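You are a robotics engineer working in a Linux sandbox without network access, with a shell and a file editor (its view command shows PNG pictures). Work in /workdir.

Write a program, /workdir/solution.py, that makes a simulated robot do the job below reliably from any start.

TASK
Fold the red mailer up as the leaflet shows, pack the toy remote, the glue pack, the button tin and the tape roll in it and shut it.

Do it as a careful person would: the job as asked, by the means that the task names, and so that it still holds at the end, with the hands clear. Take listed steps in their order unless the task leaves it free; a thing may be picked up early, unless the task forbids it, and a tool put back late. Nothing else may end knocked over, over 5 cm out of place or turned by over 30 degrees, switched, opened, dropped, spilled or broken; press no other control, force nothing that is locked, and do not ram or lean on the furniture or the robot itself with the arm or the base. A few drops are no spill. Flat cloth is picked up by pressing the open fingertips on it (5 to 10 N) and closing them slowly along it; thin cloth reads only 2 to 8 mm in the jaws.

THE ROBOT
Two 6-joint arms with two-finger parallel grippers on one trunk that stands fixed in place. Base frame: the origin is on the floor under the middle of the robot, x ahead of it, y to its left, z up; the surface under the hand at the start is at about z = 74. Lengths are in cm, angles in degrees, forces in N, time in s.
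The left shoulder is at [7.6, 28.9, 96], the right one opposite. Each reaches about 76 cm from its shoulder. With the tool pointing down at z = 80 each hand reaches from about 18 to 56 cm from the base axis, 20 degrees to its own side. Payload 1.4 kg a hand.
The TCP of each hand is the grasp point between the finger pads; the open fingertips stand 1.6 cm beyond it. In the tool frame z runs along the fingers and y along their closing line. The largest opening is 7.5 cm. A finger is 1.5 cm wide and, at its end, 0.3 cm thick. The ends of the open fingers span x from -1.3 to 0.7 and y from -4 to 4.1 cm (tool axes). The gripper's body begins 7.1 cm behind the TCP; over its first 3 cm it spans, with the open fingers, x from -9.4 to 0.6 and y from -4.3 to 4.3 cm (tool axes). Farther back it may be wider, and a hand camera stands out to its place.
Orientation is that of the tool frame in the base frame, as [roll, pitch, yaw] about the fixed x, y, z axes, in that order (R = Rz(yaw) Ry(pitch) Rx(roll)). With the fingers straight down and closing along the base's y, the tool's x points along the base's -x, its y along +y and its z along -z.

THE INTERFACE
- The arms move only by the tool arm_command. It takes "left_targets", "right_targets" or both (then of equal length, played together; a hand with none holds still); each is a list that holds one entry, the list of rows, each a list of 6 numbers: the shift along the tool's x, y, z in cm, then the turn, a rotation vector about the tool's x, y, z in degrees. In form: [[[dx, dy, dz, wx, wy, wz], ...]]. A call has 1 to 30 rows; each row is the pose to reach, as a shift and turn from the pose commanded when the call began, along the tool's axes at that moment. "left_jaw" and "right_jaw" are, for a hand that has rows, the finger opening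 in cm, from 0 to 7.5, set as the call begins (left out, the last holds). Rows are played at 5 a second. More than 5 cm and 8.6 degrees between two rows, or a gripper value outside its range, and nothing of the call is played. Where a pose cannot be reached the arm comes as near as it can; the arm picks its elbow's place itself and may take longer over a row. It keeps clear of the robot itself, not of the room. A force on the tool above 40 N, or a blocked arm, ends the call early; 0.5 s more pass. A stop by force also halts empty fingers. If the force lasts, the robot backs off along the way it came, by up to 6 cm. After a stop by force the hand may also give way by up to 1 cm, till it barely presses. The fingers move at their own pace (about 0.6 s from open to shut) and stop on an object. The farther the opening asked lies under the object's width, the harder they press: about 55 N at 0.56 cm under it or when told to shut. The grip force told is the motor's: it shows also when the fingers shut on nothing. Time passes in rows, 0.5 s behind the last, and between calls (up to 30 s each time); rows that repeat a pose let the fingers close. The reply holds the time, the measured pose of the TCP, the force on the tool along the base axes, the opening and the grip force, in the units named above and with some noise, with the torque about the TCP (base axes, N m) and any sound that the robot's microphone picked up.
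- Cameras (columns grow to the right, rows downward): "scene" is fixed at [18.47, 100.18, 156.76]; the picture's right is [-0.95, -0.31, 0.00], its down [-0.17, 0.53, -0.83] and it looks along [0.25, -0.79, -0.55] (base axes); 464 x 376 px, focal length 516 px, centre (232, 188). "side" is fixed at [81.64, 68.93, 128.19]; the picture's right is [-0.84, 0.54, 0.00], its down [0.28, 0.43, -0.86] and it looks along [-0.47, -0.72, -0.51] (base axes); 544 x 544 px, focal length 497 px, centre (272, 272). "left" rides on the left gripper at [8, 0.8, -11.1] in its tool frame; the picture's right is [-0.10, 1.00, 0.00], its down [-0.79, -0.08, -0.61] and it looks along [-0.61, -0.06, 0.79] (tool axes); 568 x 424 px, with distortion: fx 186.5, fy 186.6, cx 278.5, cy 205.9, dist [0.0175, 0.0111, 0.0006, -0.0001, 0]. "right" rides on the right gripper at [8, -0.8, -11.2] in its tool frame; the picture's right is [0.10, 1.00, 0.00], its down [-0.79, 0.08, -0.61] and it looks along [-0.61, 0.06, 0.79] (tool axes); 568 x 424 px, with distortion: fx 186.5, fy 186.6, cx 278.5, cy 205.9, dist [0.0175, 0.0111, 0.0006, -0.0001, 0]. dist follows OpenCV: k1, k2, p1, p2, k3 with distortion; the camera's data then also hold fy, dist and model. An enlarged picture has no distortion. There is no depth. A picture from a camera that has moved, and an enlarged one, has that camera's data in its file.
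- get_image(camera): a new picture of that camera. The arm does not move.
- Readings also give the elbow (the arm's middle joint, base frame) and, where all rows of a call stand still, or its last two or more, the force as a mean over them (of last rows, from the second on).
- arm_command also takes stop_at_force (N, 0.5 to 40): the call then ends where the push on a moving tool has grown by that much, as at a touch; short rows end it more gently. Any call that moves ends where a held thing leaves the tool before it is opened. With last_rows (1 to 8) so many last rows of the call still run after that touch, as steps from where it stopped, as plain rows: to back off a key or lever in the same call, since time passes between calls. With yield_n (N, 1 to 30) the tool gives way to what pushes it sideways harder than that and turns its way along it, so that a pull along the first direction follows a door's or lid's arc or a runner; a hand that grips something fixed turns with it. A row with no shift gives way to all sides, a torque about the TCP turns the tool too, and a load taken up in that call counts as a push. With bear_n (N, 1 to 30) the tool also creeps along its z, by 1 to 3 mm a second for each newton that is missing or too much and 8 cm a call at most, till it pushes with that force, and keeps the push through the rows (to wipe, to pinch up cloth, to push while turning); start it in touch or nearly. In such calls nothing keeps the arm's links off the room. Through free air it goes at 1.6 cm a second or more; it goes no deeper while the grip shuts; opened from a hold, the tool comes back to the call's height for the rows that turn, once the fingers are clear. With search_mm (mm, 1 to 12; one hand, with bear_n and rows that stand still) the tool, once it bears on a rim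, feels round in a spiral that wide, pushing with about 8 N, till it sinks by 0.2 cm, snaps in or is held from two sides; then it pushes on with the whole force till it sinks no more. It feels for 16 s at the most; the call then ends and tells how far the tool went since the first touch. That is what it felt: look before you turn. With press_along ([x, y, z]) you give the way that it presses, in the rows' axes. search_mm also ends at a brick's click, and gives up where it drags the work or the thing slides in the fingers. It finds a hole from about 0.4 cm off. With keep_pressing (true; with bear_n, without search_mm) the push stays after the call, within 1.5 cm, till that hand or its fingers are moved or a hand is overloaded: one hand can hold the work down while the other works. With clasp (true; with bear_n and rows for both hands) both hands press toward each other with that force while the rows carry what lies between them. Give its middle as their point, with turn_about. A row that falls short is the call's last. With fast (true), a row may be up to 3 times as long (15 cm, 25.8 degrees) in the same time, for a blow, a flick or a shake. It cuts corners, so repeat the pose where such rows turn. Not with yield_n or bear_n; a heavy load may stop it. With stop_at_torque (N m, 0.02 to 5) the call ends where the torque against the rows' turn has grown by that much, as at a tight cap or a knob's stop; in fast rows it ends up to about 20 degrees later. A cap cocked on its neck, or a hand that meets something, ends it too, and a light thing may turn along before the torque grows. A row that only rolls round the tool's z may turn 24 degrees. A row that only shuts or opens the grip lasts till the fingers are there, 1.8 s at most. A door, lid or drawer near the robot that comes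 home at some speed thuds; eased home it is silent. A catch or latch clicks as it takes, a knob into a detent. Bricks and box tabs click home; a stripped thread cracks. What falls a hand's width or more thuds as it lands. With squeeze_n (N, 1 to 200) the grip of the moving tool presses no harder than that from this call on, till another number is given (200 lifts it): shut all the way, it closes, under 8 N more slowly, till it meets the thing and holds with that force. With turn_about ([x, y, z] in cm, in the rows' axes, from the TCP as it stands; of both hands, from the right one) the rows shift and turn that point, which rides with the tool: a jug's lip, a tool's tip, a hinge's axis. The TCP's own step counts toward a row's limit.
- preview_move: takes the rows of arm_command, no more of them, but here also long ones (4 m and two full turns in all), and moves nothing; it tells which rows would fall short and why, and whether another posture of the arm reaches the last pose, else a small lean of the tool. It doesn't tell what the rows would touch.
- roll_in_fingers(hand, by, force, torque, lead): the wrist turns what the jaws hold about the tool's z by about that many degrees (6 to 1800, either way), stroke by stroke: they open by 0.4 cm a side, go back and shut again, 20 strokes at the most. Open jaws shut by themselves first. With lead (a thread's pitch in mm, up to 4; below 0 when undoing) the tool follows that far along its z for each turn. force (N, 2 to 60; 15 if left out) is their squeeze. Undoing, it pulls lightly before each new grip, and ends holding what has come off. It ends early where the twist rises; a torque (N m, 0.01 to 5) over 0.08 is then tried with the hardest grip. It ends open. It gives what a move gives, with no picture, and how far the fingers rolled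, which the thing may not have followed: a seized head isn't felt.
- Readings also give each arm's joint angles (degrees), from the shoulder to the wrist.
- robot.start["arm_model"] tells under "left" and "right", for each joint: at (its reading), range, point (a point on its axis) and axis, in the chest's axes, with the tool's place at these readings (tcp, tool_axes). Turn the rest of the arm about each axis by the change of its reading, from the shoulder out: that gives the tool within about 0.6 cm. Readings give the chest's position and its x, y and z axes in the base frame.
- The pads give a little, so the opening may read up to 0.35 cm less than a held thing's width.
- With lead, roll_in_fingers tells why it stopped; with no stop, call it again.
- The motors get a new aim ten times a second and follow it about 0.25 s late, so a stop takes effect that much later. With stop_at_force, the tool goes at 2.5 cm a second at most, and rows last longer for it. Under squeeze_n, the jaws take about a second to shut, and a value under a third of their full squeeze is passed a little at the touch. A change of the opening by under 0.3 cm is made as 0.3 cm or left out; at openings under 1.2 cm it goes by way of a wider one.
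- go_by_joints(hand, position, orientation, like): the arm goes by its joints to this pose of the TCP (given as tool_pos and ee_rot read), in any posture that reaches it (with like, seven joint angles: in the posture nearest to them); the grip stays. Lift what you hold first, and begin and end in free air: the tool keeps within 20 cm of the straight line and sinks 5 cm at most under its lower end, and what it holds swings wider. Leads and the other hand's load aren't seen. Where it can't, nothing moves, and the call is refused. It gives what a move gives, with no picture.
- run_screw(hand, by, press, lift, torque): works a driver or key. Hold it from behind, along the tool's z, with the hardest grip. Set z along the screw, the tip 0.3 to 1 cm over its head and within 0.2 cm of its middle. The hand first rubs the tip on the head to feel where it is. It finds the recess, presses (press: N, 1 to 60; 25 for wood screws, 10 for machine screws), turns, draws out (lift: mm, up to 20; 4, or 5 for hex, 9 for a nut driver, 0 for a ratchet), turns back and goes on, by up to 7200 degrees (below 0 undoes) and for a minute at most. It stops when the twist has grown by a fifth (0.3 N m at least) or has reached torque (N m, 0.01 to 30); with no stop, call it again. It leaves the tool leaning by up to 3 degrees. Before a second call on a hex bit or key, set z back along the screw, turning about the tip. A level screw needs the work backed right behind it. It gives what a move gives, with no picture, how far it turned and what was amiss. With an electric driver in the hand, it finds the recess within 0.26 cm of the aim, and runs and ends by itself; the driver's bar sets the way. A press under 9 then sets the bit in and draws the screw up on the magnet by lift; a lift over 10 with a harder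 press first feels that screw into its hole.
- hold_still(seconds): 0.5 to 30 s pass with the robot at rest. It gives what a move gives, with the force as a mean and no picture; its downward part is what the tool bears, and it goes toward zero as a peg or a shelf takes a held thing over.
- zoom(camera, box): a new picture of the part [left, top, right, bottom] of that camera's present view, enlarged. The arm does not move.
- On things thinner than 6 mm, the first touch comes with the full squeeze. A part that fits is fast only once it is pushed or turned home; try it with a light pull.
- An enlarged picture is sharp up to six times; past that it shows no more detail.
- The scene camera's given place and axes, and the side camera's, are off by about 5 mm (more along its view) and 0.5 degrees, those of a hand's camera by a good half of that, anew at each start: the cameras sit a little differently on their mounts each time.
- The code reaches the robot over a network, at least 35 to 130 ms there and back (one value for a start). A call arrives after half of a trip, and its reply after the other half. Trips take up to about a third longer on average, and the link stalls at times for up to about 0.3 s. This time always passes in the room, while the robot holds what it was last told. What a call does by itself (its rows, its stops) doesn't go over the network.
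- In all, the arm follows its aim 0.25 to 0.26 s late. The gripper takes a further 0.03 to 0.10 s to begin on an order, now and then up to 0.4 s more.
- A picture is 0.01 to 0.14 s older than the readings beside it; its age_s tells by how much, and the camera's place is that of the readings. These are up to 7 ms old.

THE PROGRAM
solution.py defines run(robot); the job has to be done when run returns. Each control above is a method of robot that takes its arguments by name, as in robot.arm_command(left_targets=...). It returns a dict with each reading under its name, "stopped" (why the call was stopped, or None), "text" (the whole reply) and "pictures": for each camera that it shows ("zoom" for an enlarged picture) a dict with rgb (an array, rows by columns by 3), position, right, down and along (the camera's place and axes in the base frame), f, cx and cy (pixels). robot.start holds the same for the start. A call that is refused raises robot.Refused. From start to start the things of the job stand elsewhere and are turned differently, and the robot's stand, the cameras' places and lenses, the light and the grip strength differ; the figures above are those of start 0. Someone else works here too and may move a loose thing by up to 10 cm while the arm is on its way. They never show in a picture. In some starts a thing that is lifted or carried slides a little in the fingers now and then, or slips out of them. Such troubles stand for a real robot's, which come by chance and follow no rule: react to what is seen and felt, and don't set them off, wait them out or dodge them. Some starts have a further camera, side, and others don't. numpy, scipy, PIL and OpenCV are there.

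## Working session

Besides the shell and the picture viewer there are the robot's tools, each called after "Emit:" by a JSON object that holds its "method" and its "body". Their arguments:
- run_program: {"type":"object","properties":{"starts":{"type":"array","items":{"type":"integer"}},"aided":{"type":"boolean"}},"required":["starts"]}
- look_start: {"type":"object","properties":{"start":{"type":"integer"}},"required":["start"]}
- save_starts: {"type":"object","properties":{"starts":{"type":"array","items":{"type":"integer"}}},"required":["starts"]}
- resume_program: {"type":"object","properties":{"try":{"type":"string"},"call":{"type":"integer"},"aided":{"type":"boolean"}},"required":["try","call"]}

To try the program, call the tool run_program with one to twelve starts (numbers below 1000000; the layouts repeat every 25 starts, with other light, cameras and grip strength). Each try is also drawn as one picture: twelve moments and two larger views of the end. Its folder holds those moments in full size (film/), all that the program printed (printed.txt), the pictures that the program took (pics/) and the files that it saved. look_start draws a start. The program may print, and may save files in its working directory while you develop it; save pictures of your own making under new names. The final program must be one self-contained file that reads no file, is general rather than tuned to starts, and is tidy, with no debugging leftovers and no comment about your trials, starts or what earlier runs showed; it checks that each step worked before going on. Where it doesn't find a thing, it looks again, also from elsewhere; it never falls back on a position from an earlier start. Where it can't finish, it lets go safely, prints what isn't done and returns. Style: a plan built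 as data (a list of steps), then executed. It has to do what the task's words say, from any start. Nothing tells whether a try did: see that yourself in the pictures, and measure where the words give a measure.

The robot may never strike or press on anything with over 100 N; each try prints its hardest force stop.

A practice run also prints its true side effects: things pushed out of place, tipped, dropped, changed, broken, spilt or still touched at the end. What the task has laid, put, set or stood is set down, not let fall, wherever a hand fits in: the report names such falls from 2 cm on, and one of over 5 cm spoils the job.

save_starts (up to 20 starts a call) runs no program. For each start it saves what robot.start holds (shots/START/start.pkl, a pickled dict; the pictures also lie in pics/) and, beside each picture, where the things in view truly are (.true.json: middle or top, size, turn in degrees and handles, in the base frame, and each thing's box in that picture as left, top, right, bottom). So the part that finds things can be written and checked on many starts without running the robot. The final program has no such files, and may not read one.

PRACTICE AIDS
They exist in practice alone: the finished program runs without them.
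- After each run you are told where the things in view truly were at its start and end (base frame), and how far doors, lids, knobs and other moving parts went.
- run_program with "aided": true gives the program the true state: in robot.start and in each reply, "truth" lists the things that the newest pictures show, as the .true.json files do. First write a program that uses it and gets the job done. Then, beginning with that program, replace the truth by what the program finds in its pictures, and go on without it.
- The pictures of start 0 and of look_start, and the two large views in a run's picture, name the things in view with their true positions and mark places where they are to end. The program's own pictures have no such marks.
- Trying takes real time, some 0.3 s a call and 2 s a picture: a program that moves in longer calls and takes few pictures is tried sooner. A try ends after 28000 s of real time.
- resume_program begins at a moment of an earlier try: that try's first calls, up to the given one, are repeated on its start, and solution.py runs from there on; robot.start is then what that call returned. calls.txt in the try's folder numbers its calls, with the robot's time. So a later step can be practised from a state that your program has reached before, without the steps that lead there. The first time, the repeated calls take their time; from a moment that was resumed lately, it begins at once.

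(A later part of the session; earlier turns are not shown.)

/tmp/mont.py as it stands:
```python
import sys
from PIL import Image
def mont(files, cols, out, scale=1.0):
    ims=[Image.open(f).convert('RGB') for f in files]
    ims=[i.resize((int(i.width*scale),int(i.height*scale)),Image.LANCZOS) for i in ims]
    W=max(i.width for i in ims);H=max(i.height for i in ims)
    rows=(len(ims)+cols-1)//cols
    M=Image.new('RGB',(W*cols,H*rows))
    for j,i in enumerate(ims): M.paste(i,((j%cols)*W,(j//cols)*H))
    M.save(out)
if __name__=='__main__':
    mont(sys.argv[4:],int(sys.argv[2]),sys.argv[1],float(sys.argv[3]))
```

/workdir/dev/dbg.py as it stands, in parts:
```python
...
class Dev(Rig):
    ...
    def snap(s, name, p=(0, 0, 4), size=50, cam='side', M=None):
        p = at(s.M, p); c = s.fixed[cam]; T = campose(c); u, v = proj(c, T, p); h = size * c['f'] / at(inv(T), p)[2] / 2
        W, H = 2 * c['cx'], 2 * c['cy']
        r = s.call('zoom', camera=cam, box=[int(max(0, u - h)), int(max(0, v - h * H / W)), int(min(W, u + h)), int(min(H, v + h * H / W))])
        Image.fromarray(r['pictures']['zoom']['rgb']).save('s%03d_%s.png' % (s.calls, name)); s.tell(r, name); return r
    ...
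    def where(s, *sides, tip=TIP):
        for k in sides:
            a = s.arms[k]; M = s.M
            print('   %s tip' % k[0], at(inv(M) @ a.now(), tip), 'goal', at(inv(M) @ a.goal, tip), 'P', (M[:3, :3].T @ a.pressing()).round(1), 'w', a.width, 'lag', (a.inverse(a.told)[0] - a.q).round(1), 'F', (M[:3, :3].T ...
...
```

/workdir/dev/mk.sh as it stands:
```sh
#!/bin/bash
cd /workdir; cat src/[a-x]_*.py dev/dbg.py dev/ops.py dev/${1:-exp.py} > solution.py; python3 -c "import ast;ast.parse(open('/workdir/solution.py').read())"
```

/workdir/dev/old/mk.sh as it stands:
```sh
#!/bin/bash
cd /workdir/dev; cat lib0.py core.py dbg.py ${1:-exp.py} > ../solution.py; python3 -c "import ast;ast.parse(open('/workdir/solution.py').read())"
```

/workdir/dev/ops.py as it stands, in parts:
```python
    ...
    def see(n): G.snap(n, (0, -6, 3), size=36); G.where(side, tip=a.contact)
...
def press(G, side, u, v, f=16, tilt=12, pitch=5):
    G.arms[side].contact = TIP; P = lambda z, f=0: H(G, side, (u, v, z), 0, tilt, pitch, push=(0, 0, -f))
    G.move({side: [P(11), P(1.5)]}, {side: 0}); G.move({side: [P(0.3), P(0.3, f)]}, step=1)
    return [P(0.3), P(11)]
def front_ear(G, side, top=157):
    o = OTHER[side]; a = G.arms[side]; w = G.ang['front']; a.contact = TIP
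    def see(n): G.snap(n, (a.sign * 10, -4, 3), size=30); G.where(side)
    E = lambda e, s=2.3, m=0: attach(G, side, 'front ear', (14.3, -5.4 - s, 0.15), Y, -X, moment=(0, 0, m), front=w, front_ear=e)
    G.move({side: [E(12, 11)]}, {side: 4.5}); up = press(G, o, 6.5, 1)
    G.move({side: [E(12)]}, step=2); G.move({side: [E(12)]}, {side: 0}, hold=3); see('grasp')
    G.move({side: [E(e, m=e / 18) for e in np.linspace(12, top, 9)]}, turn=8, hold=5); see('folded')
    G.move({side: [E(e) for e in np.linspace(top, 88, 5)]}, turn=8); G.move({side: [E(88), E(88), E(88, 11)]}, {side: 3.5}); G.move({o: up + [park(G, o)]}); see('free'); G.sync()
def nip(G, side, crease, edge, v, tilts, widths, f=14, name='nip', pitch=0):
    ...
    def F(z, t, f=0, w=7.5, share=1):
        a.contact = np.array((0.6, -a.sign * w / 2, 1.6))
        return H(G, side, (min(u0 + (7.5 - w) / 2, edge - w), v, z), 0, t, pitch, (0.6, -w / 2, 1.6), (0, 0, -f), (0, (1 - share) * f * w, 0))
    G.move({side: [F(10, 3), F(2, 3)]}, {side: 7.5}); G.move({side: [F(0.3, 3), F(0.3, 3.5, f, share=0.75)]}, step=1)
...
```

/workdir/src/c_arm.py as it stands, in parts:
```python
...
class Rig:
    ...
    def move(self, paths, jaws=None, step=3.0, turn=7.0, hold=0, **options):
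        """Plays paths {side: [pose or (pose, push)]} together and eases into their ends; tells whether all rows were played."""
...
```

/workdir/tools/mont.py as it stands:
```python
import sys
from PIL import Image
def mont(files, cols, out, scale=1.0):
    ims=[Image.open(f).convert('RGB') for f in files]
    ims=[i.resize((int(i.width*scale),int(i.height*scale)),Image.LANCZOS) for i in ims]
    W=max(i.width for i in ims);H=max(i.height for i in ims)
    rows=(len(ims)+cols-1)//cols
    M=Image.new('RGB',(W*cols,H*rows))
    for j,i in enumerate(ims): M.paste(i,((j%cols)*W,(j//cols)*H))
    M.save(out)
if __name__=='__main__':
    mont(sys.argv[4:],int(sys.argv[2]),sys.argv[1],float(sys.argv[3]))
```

```bash
cd /workdir; head -30 runs/034_start9/printed.txt; ls runs/034_start9; python3 tools/mont.py /tmp/m.png 4 0.7 runs/034_start9/s0*.png
```

```text
  [48 grasp] front=83 LFE=-1 LBE=1 RFE=6 RO=1 (36.4, 3.9, 74.2, -81.0, 0)
   r tip [14.08 -4.76  2.52] goal [14.22 -4.9   2.53] P [ 0.5 -0.3  1.4] w 0.22 lag [-0.4 -0.5 -0.1 -0.1 -0.3 -0.3] F [-0.2 -0.9  0.2]
  [51 folded] front=84 LFE=-1 LBE=1 LO=1 RFE=147 RO=1 (36.0, 3.9, 74.2, -78.0, 0)
   r tip [ 6.5  -4.03  2.89] goal [ 7.   -4.22  2.62] P [0.5 0.3 0.4] w 0.22 lag [ 0.6 -1.2  0.8 -0.3  1.4 -0.8] F [-3.9  4.3 -0.5]
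  [55 free] front=83 LFE=-1 RFE=80 RBE=1 RO=1 (35.8, 4.0, 74.2, -79.0, 0)
   r tip [10.62 -3.06 11.61] goal [10.63 -3.01 11.54] P [-0.3  0.2  0. ] w 3.49 lag [ 0.3 -1.5 -0.6  0.1  0.3  0.4] F [ 0.4  0.3 -3.3]
  !! call 56 left hand out of reach, approached as far as the arm can: row 15 (row 15: joint 6 at its end (1 is at the shoulder); short by 0.3 cm and 1.0 degrees)
  [61 grasp] front=83 LFE=10 LO=1 RFE=80 RBE=1 RO=1 (35.8, 4.0, 74.1, -79.0, 0)
   l tip [-14.98  -5.11   2.36] goal [-14.22  -4.9    2.53] P [ 0.5 -0.5  2. ] w 0.18 lag [ 0.6  1.2 -1.7  0.1 -1.7 -0.8] F [-5.  -3.8  1.9]
  [64 folded] front=82 LFE=155 LO=1 RFE=80 RBE=1 RO=1 (35.7, 3.9, 74.1, -79.0, 0)
   l tip [-6.36 -3.69  2.65] goal [-7.   -4.21  2.61] P [-0.5 -1.2  1.2] w 0.22 lag [ 0.2  1.1  0.4  1.4 -0.4 -2.5] F [3.8 0.6 4.8]
  [68 free] front=82 LFE=84 LBE=1 LO=1 RFE=80 RO=1 (35.7, 3.9, 74.2, -79.0, 0)
   l tip [-11.07  -3.2   11.59] goal [-10.63  -2.97  11.53] P [0.5 0.  1.4] w 3.49 lag [ 0.4 -0.5 -1.7  0.2 -1.1 -0.2] F [-0.2  1.3 -2.2]
== mark fears call 69
   contact tilt 2.8846566419679913
  [74 nip] front=82 LFE=84 LBE=1 LO=0 LW=1 (35.8, 3.9, 74.2, -79.0, 0)
   l tip [-8.3   6.94  0.18] goal [-9.35  7.    0.3 ] P [-1.7 -0.7 -7.6] w 5.94 lag [-0.5  3.2  1.1  3.1 -0.4 -1.4] F [ 4.7  0.9 11.7]
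  [76 nip] front=82 LFE=84 LBE=1 LO=0 LW=1 (35.8, 3.9, 74.2, -79.0, 0)
   l tip [-8.29  7.    0.18] goal [-9.75  7.    0.3 ] P [-2.4 -0.6 -7.6] w 5.11 lag [-0.6  3.1  1.3  3.7  0.6 -1.7] F [ 5.3  0.3 12. ]
  [78 nip] front=82 LFE=84 LBE=1 LO=0 LW=1 (35.8, 3.9, 74.2, -79.0, 0)
   l tip [-8.03  6.54  1.04] goal [-9.75  7.    0.3 ] P [ -1.1   1.5 -13.4] w 5.11 lag [ 0.6  6.3  0.6 -2.3  1.5  1.1] F [-3.7 -4.  20.8]
  [80 nip] front=82 LFE=84 LBE=1 LO=0 LW=1 (35.8, 3.9, 74.2, -79.0, 0)
   l tip [-7.44  6.31  2.26] goal [-9.93  7.    0.3 ] P [ -3.    2.8 -18.9] w 4.72 lag [-0.3  7.9  1.  -7.8  0.7  2.8] F [-1.1 -5.4 26.2]
  [83 free] front=82 LFE=84 LBE=1 LW=1 (36.1, 4.6, 74.2, -79.0, 0)
   contact tilt 3.626598350160243
  [89 nip] front=82 RFE=80 RBE=1 RW=1 (36.1, 4.7, 74.2, -79.0, 0)
   r tip [7.76 6.99 0.32] goal [9.35 7.   0.3 ] P [  1.6   0.5 -14.1] w 5.94 lag [-1.3  3.4  3.   2.   0.2 -1. ] F [-4.5  1.7 12.8]
  [91 nip] front=82 RFE=80 RBE=1 RW=1 (36.1, 4.8, 74.2, -79.0, 0)
   r tip [7.71 7.01 0.29] goal [9.75 7.   0.3 ] P [  2.3   0.2 -12.7] w 5.18 lag [-1.4  3.4  2.9  2.8  1.4 -1.4] F [-5.   3.1 12.8]
  [93 nip] front=82 RFE=80 RBE=1 RW=1 (36.1, 4.8, 74.2, -79.0, 0)
calls.txt
film
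film.png
pics
printed.txt
s048_grasp.png
s051_folded.png
s055_free.png
s061_grasp.png
s064_folded.png
s068_free.png
s074_nip.png
s076_nip.png
s078_nip.png
s080_nip.png
s083_free.png
s089_nip.png
s091_nip.png
s093_nip.png
s095_nip.png
s098_free.png
solution.py
state_ears.pkl
state_fears.pkl
```

View /tmp/m.png

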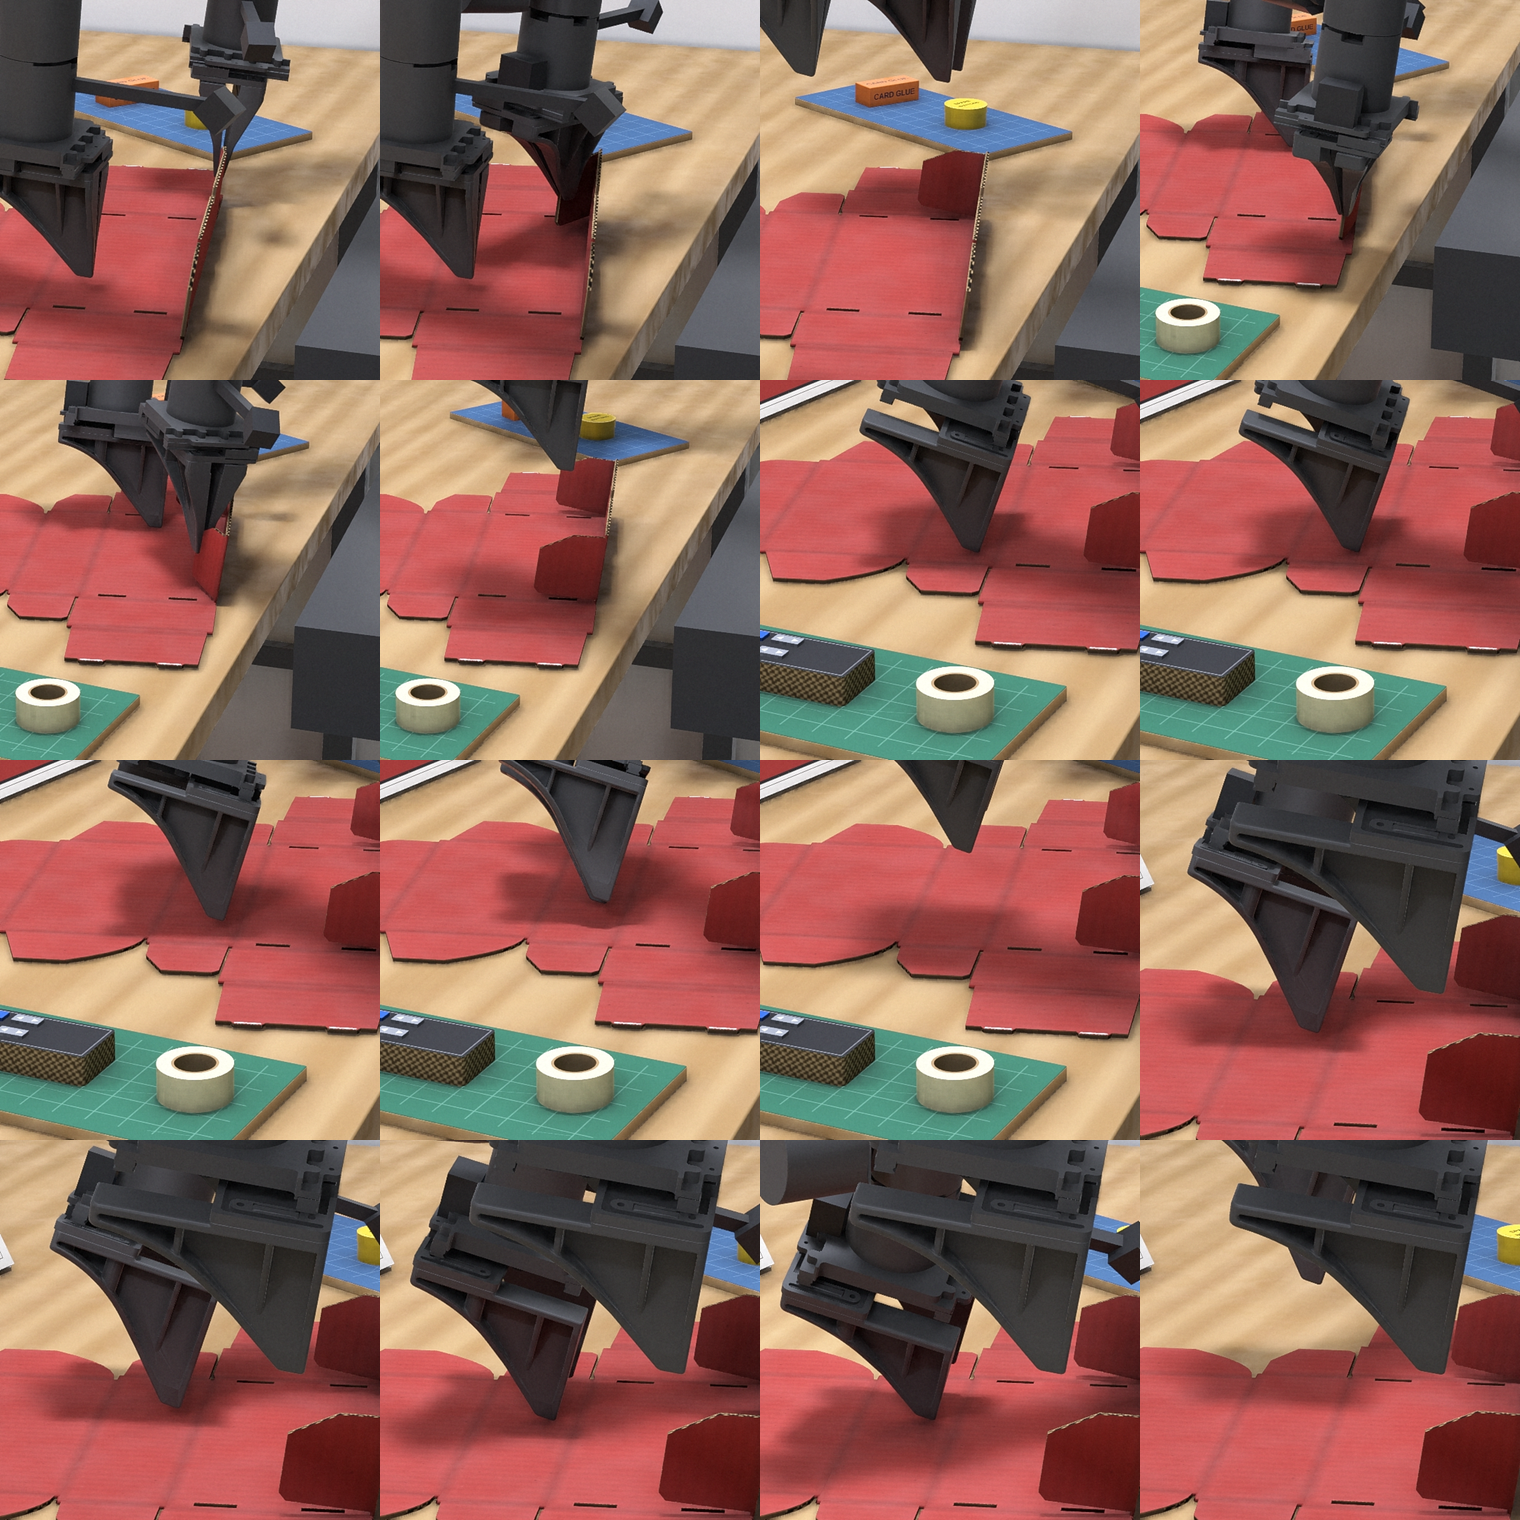

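```bash
cd /workdir; sed -n 38,60p runs/034_start9/calls.txt | cut -c1-200; ls runs/034_start9/film; tail -5 runs/032_start9/printed.txt
```

```text
38 70.1 s arm_command
39 71.9 s arm_command
40 71.9 s zoom
41 73.2 s hold_still
42 77.0 s arm_command
43 80.6 s arm_command
44 83.6 s arm_command
45 85.3 s arm_command
46 87.3 s arm_command
47 88.7 s arm_command
48 88.7 s zoom
49 95.6 s arm_command
50 96.5 s arm_command
51 96.7 s zoom
52 100.5 s arm_command
53 102.5 s arm_command
54 106.5 s arm_command
55 106.6 s zoom
56 110.4 s arm_command
57 113.0 s arm_command
58 114.7 s arm_command
59 117.3 s arm_command
60 118.7 s arm_command
00_0s.png
01_14s.png
02_28s.png
03_47s.png
04_67s.png
05_81s.png
06_96s.png
07_110s.png
08_126s.png
09_148s.png
10_166s.png
11_178s.png
  [37 held] front=139 LFE=-7 RFE=-7 (39.5, 2.9, 74.1, -90.0, 0)
   r tip [ 6.34 -1.23  3.46] goal [ 7.   -2.57  2.53] P [  0.1  -4.  -12.9] w 0.22 lag [ 0.4  4.7  1.7 -4.7  8.4 -3.3] F [-1.2 -1.2 13.8]
  [40 free] front=83 LFE=-1 RFE=-1 (37.9, 3.1, 74.2, -89.0, 0)
   r tip [ 6.97 -6.13  8.1 ] goal [ 7.   -6.24  8.11] P [ 0.8 -0.4  1.6] w 2.99 lag [ 0.2 -1.5 -0.9  1.   0.1 -0.3] F [ 1.4  0.2 -4.3]
== mark front call 41
```

View /workdir/runs/034_start9/film.png

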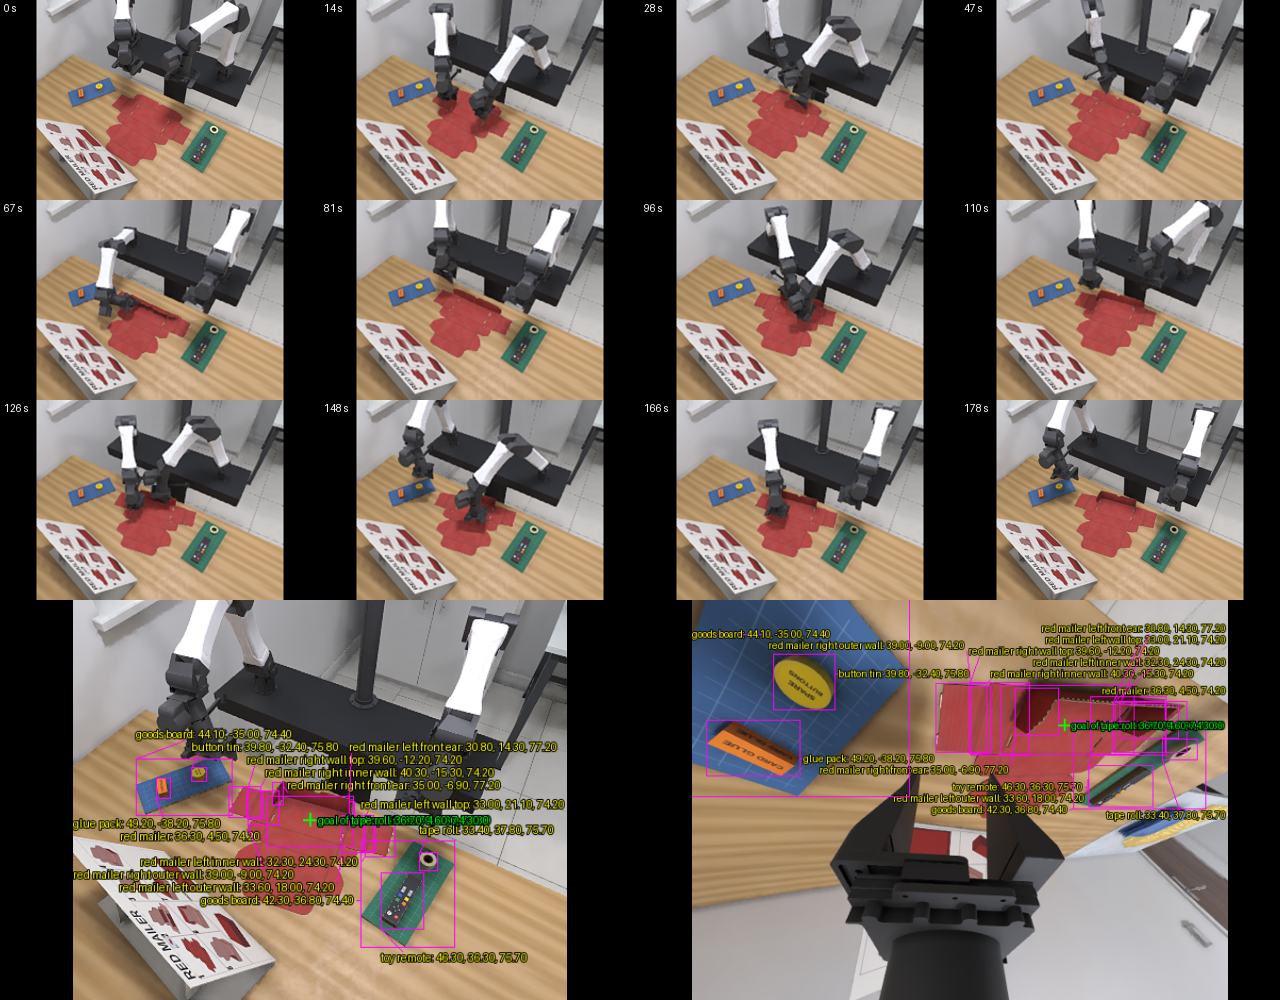

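```bash
cd /workdir; python3 - <<'E'
s=open('dev/ops.py').read()
s=s.replace("a.contact = np.array((0.6, -a.sign * w / 2, 1.6))","a.contact = np.array((0.6, a.sign * w / 2, 1.6))").replace("0, t, pitch, (0.6, -w / 2, 1.6), (0, 0, -f), (0, (1 - share)","0, t, pitch, (0.6, w / 2, 1.6), (0, 0, -f), (0, (1 - share)")
s=s.replace("""    G.move({side: [P(11), P(1.5)]}, {side: 0}); G.move({side: [P(0.3), P(0.3, f)]}, step=1)
""","""    G.move({side: [P(11), P(1.5)]}, {side: 0}); G.snap('over'); G.where(side); G.move({side: [P(0.3), P(0.3, f)]}, step=1); G.snap('press'); G.where(side)
""")
s=s.replace("G.move({side: [E(12)]}, step=2); G.move","G.move({side: [E(12)]}, step=2); see('around'); G.move")
open('dev/ops.py','w').write(s)
E
bash dev/mk.sh; python3 dev/dry.py 9 | grep -E "IK|ARMS|Error"
```

```text
  ARMS call 52 gap 3.6 row 27
  ARMS call 53 gap 3.6 row 0
  ARMS call 55 gap 3.7 row 0
  ARMS call 68 gap 3.2 row 24
  ARMS call 69 gap 3.3 row 0
  ARMS call 71 gap 3.3 row 0
```

Emit:
{"method": "resume_program", "body": {"try": "032_start9", "call": 41, "aided": true}}

```text
start 9: the program ran to its end; ended at 177 s after 65 calls; force stops 0; side effects: none; picture: runs/035_start9/film.png
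truly, at the start (base frame, cm): red mailer middle [42.2, 4.6, 74.1], turned -92.0 degrees; toy remote middle [46.3, 36.3, 75.7], turned -5.0 degrees; red mailer inside top [42.6, 4.6, 74.3], turned -92.0 degrees; glue pack middle [49.2, -38.2, 75.8], turned -130.0 degrees; button tin middle [39.8, -32.4, 75.8], turned -122.0 degrees; tape roll middle [33.4, 37.8, 75.7], turned 83.0 degrees; red mailer right front ear middle [33.6, -8.0, 74.1], turned to -0.0 degrees (shut 90.0, open 0.0); red mailer right wall top middle [41.7, -12.4, 74.1], turned to 0.0 degrees (shut 90.0, open 0.0); red mailer right outer wall middle [41.8, -9.2, 74.1], turned to -0.0 degrees (shut 90.0, open 0.0); red mailer right inner wall middle [41.5, -15.6, 74.1], turned to 0.0 degrees (shut 90.0, open 0.0); red mailer left front ear middle [34.5, 17.7, 74.1], turned to -0.0 degrees (shut 90.0, open 0.0); red mailer front wall middle [34.0, 4.9, 74.1], turned to -0.0 degrees (shut 90.0, open 0.0); red mailer right back ear middle [50.0, -8.6, 74.1], turned to 0.0 degrees (shut 90.0, open 0.0); red mailer left outer wall middle [42.7, 18.3, 74.1], turned to -0.0 degrees (shut 90.0, open 0.0); red mailer left wall top middle [42.8, 21.6, 74.1], turned to 0.0 degrees (shut 90.0, open 0.0); red mailer left inner wall middle [42.9, 24.7, 74.1], turned to 0.0 degrees (shut 90.0, open 0.0)
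truly, at the end (base frame, cm): red mailer middle [35.7, 4.0, 74.2], turned -78.0 degrees; toy remote middle [46.3, 36.3, 75.7], turned -5.0 degrees; red mailer inside top [36.1, 4.1, 74.3], turned -78.0 degrees; glue pack middle [49.2, -38.2, 75.8], turned -130.0 degrees; button tin middle [39.8, -32.4, 75.8], turned -122.0 degrees; tape roll middle [33.4, 37.8, 75.7], turned 83.0 degrees; red mailer right inner wall middle [39.7, -15.7, 74.2], turned to 0.0 degrees (shut 90.0, open 0.0); red mailer left inner wall middle [31.6, 23.8, 74.2], turned to -0.0 degrees (shut 90.0, open 0.0); red mailer right wall top middle [39.1, -12.6, 74.2], turned to 0.0 degrees (shut 90.0, open 0.0); red mailer left wall top middle [32.2, 20.6, 74.2], turned to 0.0 degrees (shut 90.0, open 0.0); red mailer right front ear middle [34.5, -7.4, 77.2], turned to 79.2 degrees (shut 90.0, open 0.0); red mailer right outer wall middle [38.4, -9.5, 74.2], turned to 0.3 degrees (shut 90.0, open 0.0); red mailer left front ear middle [30.1, 13.8, 77.2], turned to 84.0 degrees (shut 90.0, open 0.0); red mailer left outer wall middle [32.9, 17.5, 74.2], turned to 0.3 degrees (shut 90.0, open 0.0); goods board middle [44.1, -35.0, 74.4], turned -122.0 degrees; red mailer right back ear middle [46.3, -6.9, 74.2], turned to 0.0 degrees (shut 90.0, open 0.0)
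truly, parts that move: red mailer right front ear turns from 90 (shut) to 0 (open) degrees: -0 at the start, -1.1 to 146.7 on the way, 79.2 at the end; red mailer right wall top turns from 90 (shut) to 0 (open) degrees: 0 at the start, 0 to 0 on the way, 0 at the end; red mailer right outer wall turns from 90 (shut) to 0 (open) degrees: -0 at the start, -0 to 0.8 on the way, 0.3 at the end; red mailer right inner wall turns from 90 (shut) to 0 (open) degrees: 0 at the start, 0 to 0 on the way, 0 at the end; red mailer left front ear turns from 90 (shut) to 0 (open) degrees: -0 at the start, -1.1 to 154.6 on the way, 84 at the end; red mailer front wall turns from 90 (shut) to 0 (open) degrees: -0 at the start, -0 to 83.6 on the way, 81.9 at the end; red mailer right back ear turns from 90 (shut) to 0 (open) degrees: 0 at the start, -0.3 to 0.7 on the way, 0 at the end; red mailer left outer wall turns from 90 (shut) to 0 (open) degrees: -0 at the start, -0 to 0.5 on the way, 0.3 at the end
 2.53] P [ 0.5 -0.2  0.9] w 4.54 lag [ 0.2  1.4 -0.6 -0.9 -1.1 -0.7] F [ 0.4 -0.4  2. ]
  [67 grasp] front=83 LFE=10 LO=0 RFE=79 RBE=1 RO=1 (35.6, 4.0, 74.1, -78.0, 0)
   l tip [-14.8   -5.03   2.43] goal [-14.22  -4.9    2.53] P [ 0.2 -0.6  2. ] w 0.22 lag [ 0.7  1.4 -1.8 -0.3 -1.4 -0.7] F [-3.6 -0.9  1.5]
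  [70 folded] front=82 LFE=155 LO=0 RFE=79 RBE=1 RO=1 (35.6, 4.0, 74.1, -78.0, 0)
   l tip [-6.56 -3.76  2.76] goal [-7.   -4.21  2.61] P [-0.3 -0.9  1.1] w 0.22 lag [ 0.3  1.5  0.4  1.3 -0.2 -2. ] F [2.4 0.3 5.6]
  [74 free] front=82 LFE=84 LBE=1 LO=0 RFE=79 RO=1 (35.6, 4.0, 74.2, -78.0, 0)
   l tip [-11.31  -3.26  11.43] goal [-10.63  -2.97  11.53] P [ 0.6 -0.   2.2] w 3.49 lag [ 0.5 -0.5 -2.   0.2 -1.1  0.1] F [-1.4  1.5 -3.1]
== mark fears call 75
   contact tilt 2.292243636418508
  [80 nip] LFE=84 LBE=1 LW=1 (35.6, 4.0, 74.2, -78.0, 0)
   l tip [-9.55  6.87  0.17] goal [-9.35  7.    0.3 ] P [-1.  -0.8 -9. ] w 5.9 lag [-0.5  3.2  1.3  4.   0.7 -1.3] F [ 6.5  1.1 12.5]
  [82 nip] LFE=84 LBE=1 LW=1 (35.6, 3.8, 74.2, -78.0, 0)
   l tip [-10.14   6.86   0.13] goal [-9.75  7.    0.3 ] P [-0.8 -1.  -8.8] w 5.22 lag [-0.2  3.3  1.1  4.   0.7 -1. ] F [ 2.9  0.6 11.2]
  [84 nip] LFE=84 LBE=1 LW=1 (35.6, 3.8, 74.2, -78.0, 0)
   l tip [-9.89  6.68  0.26] goal [-9.75  7.    0.3 ] P [ 0.  -0.2 -8.8] w 5.18 lag [ 0.7  5.  -0.   0.9 -0.3  0.7] F [-2.7 -2.6 16.4]
  [86 nip] front=82 LFE=84 LBE=1 LW=1 (35.6, 3.9, 74.2, -78.0, 0)
   l tip [-9.99  6.7   0.34] goal [-9.93  7.    0.3 ] P [  0.9   0.2 -10.6] w 4.82 lag [ 0.5  5.  -0.2 -3.8 -2.6  2. ] F [-0.8 -2.8 16.4]
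  [89 free] LFE=84 LBE=1 LW=1 (35.7, 3.9, 74.1, -78.0, 0)
   contact tilt 2.9674434060161987
  [95 nip] RFE=79 RW=1 (35.7, 3.9, 74.2, -78.0, 0)
   r tip [9.22 6.96 0.34] goal [9.35 7.   0.3 ] P [  0.4   0.5 -14.3] w 6.01 lag [-1.5  3.6  3.4  1.9  0.  -0.8] F [-5.1  2.7 13. ]
  [97 nip] RFE=79 RW=1 (35.6, 4.0, 74.2, -78.0, 0)
   r tip [9.91 7.04 0.35] goal [9.75 7.   0.3 ] P [ -0.3   0.5 -15.1] w 5.18 lag [-1.2  3.6  3.2  1.9 -0.3 -0.4] F [-3.9  3.1 13.5]
  [99 nip] front=82 RFE=79 RW=1 (35.7, 4.0, 74.2, -78.0, 0)
   r tip [9.63 6.89 0.35] goal [9.75 7.   0.3 ] P [  0.1   0.3 -14.3] w 5.18 lag [ 0.3  5.2  1.9  1.1 -0.7  0.8] F [ 2.  -4.  14.8]
  [101 nip] front=82 RFE=79 RW=1 (35.7, 4.0, 74.2, -78.0, 0)
   r tip [9.66 6.87 0.36] goal [9.92 7.   0.3 ] P [  0.4   0.4 -14.7] w 4.82 lag [ 0.1  5.2  1.6 -2.1 -3.4  2. ] F [ 3.1 -5.1 14.5]
  [104 free] RFE=79 RW=1 (35.7, 4.0, 74.2, -78.0, 0)
== mark ears call 106
```

```bash
cd /workdir; d=$(ls -d runs/* | tail -1); cut -c1-170 $d/printed.txt; python3 tools/mont.py /tmp/m.png 5 0.55 $d/s0*.png $d/s1*.png
```

```text
  [45 over] front=83 LFE=-1 LBE=1 RFE=-1 (37.9, 3.1, 74.2, -89.0, 0)
   l tip [-6.6   1.04  6.75] goal [-6.5  1.   1.5] P [  6.6   3.1 -14.3] w 0.0 lag [-1.3  7.4  3.7 -9.7 -3.8 -1.5] F [ 1.5 -1.   2.8]
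  [47 press] front=83 LFE=-1 LBE=1 RFE=-1 (37.9, 3.1, 74.2, -89.0, 0)
   l tip [-9.83 -0.71  2.51] goal [-6.5  1.   0.3] P [  3.9   2.3 -26.4] w 0.0 lag [-1.2  8.9  1.9 -9.5 -3.4 -2.8] F [ 0.5 -0.2  1.8]
  [49 around] front=83 LFE=-1 LBE=1 RFE=-1 (37.9, 3.1, 74.2, -89.0, 0)
   r tip [14.19 -4.9   2.47] goal [14.22 -4.9   2.53] P [ 0.2 -0.   1. ] w 4.5 lag [-0.4  0.8  0.6 -0.7 -0.6 -0.5] F [-1.7  0.2  2.7]
  [51 grasp] front=83 LFE=-1 LBE=1 RFE=4 RO=1 (36.2, 4.0, 74.2, -80.0, 0)
   r tip [14.06 -4.7   2.51] goal [14.22 -4.9   2.53] P [ 0.6 -0.4  1.5] w 0.22 lag [-0.4 -0.5  0.4  0.1 -0.5  0. ] F [-0.8  0.7  0.2]
  [54 folded] front=84 LFE=-1 LBE=1 RFE=147 RO=1 (35.9, 4.0, 74.2, -77.0, 0)
   r tip [ 6.44 -4.03  2.87] goal [ 7.   -4.22  2.62] P [0.7 0.1 0.9] w 0.22 lag [ 0.5 -1.1  0.7 -0.1  1.5 -0.7] F [-3.8  4.9 -0.3]
  [58 free] front=83 LFE=-1 RFE=79 RBE=1 RO=1 (35.6, 4.0, 74.2, -78.0, 0)
   r tip [10.65 -3.06 11.53] goal [10.63 -3.01 11.54] P [-0.2  0.2  0.2] w 3.49 lag [ 0.4 -1.5 -0.7  0.2  0.4  0.5] F [ 0.1  0.1 -3. ]
  !! call 59 left hand out of reach, approached as far as the arm can: row 15 (row 15: joint 6 at its end (1 is at the shoulder); short by 0.7 cm and 2.0 degrees)
  [61 over] front=83 LFE=-1 RFE=79 RBE=1 RO=1 RW=1 (35.6, 4.0, 74.2, -78.0, 0)
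   r tip [6.5  0.88 1.42] goal [6.5 1.  1.5] P [ 0.6 -0.1  2.5] w 0.0 lag [-0.2  1.5  0.  -0.3 -0.8 -0.3] F [ 0.6 -1.1  1.6]
  [63 press] front=83 LFE=-1 RFE=79 RBE=1 RO=1 RW=1 (35.6, 4.0, 74.1, -78.0, 0)
   r tip [6.52 1.02 0.37] goal [6.5 1.  0.3] P [  0.    0.2 -15.8] w 0.0 lag [-0.3  5.3  2.6 -1.2  5.5 -1.5] F [-2.2  1.7 18.9]
  [65 around] front=83 LFE=-1 LO=0 RFE=79 RBE=1 RO=1 (35.6, 4.0, 74.1, -78.0, 0)
   l tip [-14.93  -5.19   2.4 ] goal [-14.22  -4.9    2.53] P [ 0.5 -0.2  0.9] w 4.54 lag [ 0.2  1.4 -0.6 -0.9 -1.1 -0.7] F [ 0.4 -0.4  2. ]
  [67 grasp] front=83 LFE=10 LO=0 RFE=79 RBE=1 RO=1 (35.6, 4.0, 74.1, -78.0, 0)
   l tip [-14.8   -5.03   2.43] goal [-14.22  -4.9    2.53] P [ 0.2 -0.6  2. ] w 0.22 lag [ 0.7  1.4 -1.8 -0.3 -1.4 -0.7] F [-3.6 -0.9  1.5]
  [70 folded] front=82 LFE=155 LO=0 RFE=79 RBE=1 RO=1 (35.6, 4.0, 74.1, -78.0, 0)
   l tip [-6.56 -3.76  2.76] goal [-7.   -4.21  2.61] P [-0.3 -0.9  1.1] w 0.22 lag [ 0.3  1.5  0.4  1.3 -0.2 -2. ] F [2.4 0.3 5.6]
  [74 free] front=82 LFE=84 LBE=1 LO=0 RFE=79 RO=1 (35.6, 4.0, 74.2, -78.0, 0)
   l tip [-11.31  -3.26  11.43] goal [-10.63  -2.97  11.53] P [ 0.6 -0.   2.2] w 3.49 lag [ 0.5 -0.5 -2.   0.2 -1.1  0.1] F [-1.4  1.5 -3.1]
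== mark fears call 75
   contact tilt 2.292243636418508
  [80 nip] LFE=84 LBE=1 LW=1 (35.6, 4.0, 74.2, -78.0, 0)
   l tip [-9.55  6.87  0.17] goal [-9.35  7.    0.3 ] P [-1.  -0.8 -9. ] w 5.9 lag [-0.5  3.2  1.3  4.   0.7 -1.3] F [ 6.5  1.1 12.5]
  [82 nip] LFE=84 LBE=1 LW=1 (35.6, 3.8, 74.2, -78.0, 0)
   l tip [-10.14   6.86   0.13] goal [-9.75  7.    0.3 ] P [-0.8 -1.  -8.8] w 5.22 lag [-0.2  3.3  1.1  4.   0.7 -1. ] F [ 2.9  0.6 11.2]
  [84 nip] LFE=84 LBE=1 LW=1 (35.6, 3.8, 74.2, -78.0, 0)
   l tip [-9.89  6.68  0.26] goal [-9.75  7.    0.3 ] P [ 0.  -0.2 -8.8] w 5.18 lag [ 0.7  5.  -0.   0.9 -0.3  0.7] F [-2.7 -2.6 16.4]
  [86 nip] front=82 LFE=84 LBE=1 LW=1 (35.6, 3.9, 74.2, -78.0, 0)
   l tip [-9.99  6.7   0.34] goal [-9.93  7.    0.3 ] P [  0.9   0.2 -10.6] w 4.82 lag [ 0.5  5.  -0.2 -3.8 -2.6  2. ] F [-0.8 -2.8 16.4]
  [89 free] LFE=84 LBE=1 LW=1 (35.7, 3.9, 74.1, -78.0, 0)
   contact tilt 2.9674434060161987
  [95 nip] RFE=79 RW=1 (35.7, 3.9, 74.2, -78.0, 0)
   r tip [9.22 6.96 0.34] goal [9.35 7.   0.3 ] P [  0.4   0.5 -14.3] w 6.01 lag [-1.5  3.6  3.4  1.9  0.  -0.8] F [-5.1  2.7 13. ]
  [97 nip] RFE=79 RW=1 (35.6, 4.0, 74.2, -78.0, 0)
   r tip [9.91 7.04 0.35] goal [9.75 7.   0.3 ] P [ -0.3   0.5 -15.1] w 5.18 lag [-1.2  3.6  3.2  1.9 -0.3 -0.4] F [-3.9  3.1 13.5]
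  [99 nip] front=82 RFE=79 RW=1 (35.7, 4.0, 74.2, -78.0, 0)
   r tip [9.63 6.89 0.35] goal [9.75 7.   0.3 ] P [  0.1   0.3 -14.3] w 5.18 lag [ 0.3  5.2  1.9  1.1 -0.7  0.8] F [ 2.  -4.  14.8]
  [101 nip] front=82 RFE=79 RW=1 (35.7, 4.0, 74.2, -78.0, 0)
   r tip [9.66 6.87 0.36] goal [9.92 7.   0.3 ] P [  0.4   0.4 -14.7] w 4.82 lag [ 0.1  5.2  1.6 -2.1 -3.4  2. ] F [ 3.1 -5.1 14.5]
  [104 free] RFE=79 RW=1 (35.7, 4.0, 74.2, -78.0, 0)
== mark ears call 106
```

View /tmp/m.png

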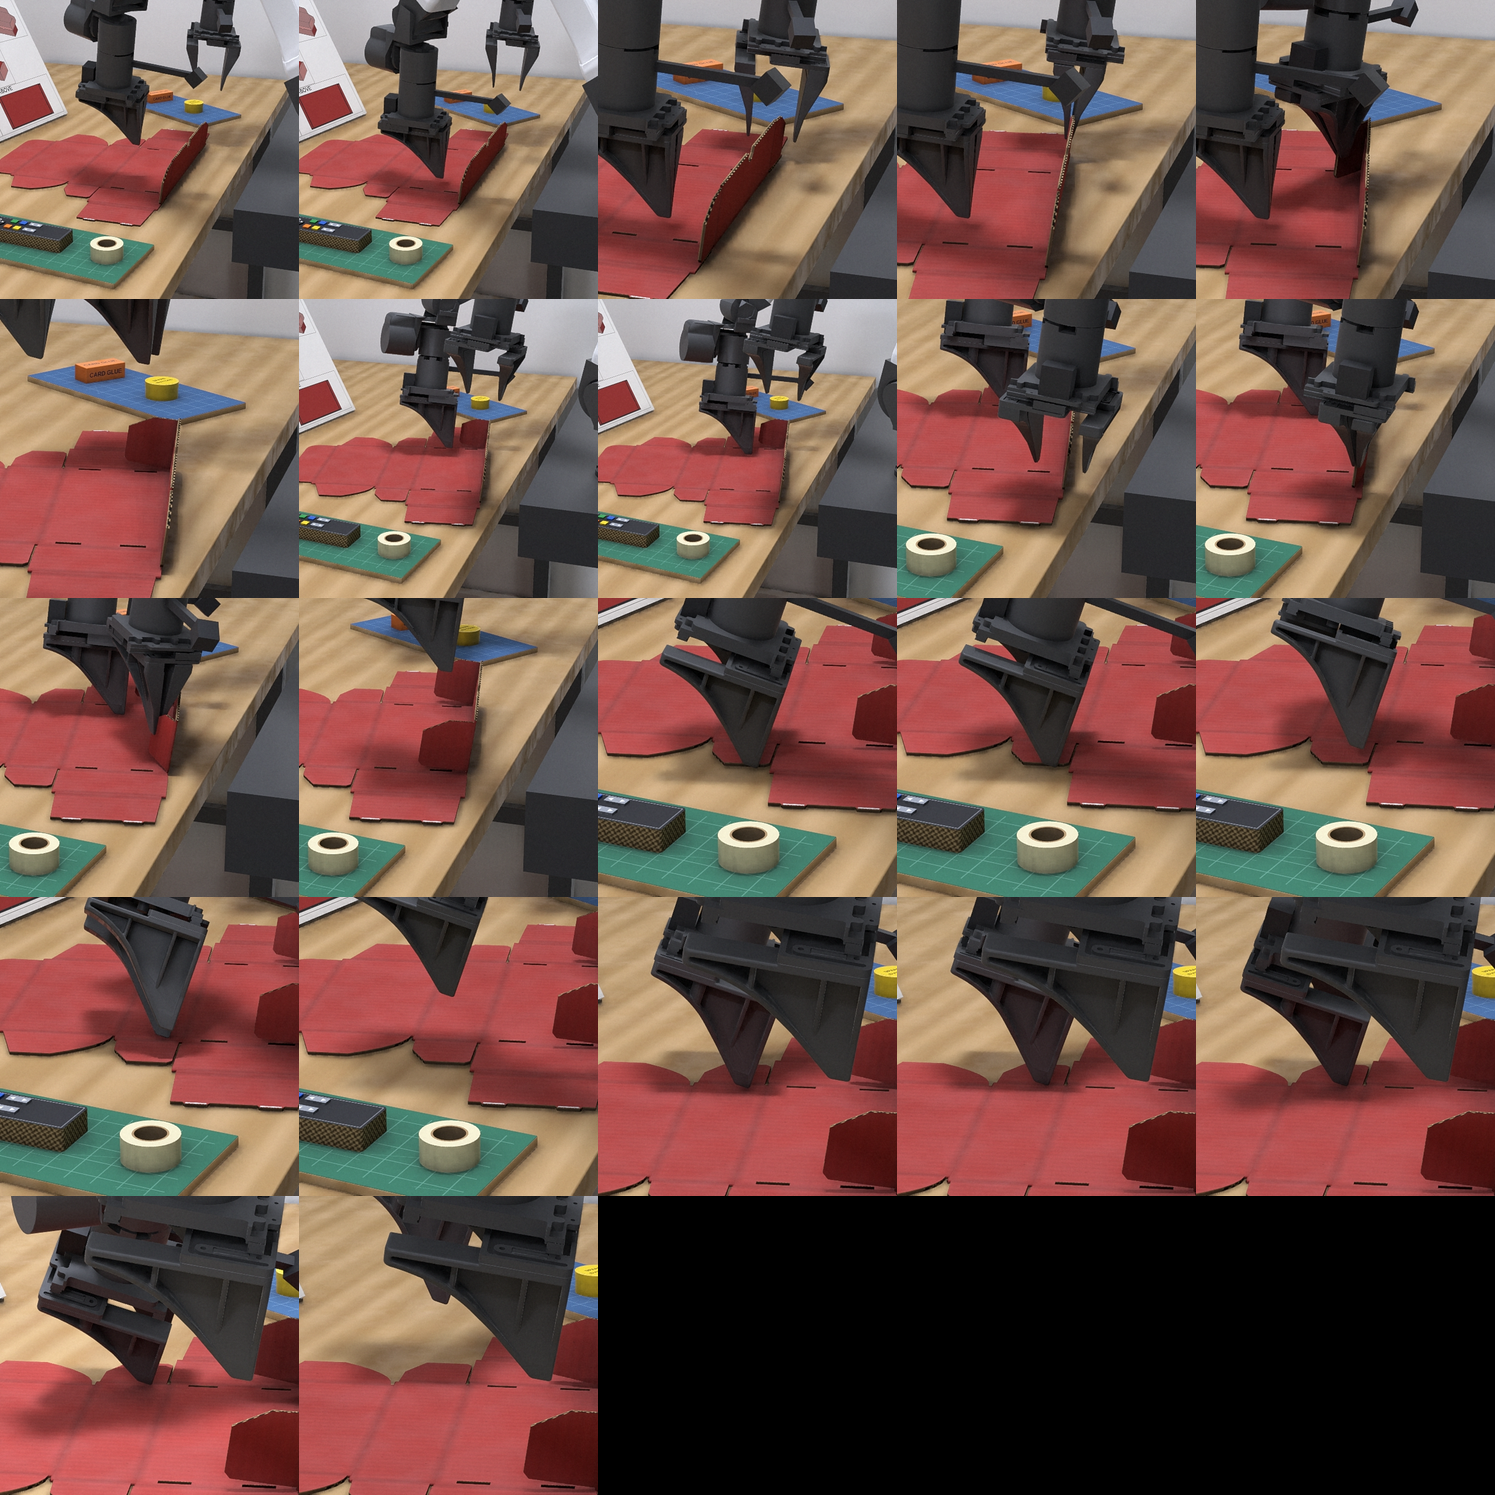

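```bash
cd /workdir; grep -rn "joints allow" runs/*/printed.txt | head -3 | cut -c1-400; ls dev/old
```

```text
runs/004_start1/printed.txt:20:left joints allow a turn about the tool's z of: [120.0, -120.0]
runs/004_start1/printed.txt:23:dict_keys(['stopped', 'text', 't', 'left_tool_pos', 'left_ee_rot', 'left_force', 'left_moment', 'left_gripper_width', 'left_finger_force', 'left_joint angles', 'left_elbow', 'left hand out of reach, approached as far as the arm can', 'right_tool_pos', 'right_ee_rot', 'right_force', 'right_moment', 'right_gripper_width', 'right_finger_force', 'right_joint angles', 'ri
core.py
dbg.py
dry.py
e1.py
e2.py
exp.py
exp018.py
kp.py
mk.sh
```

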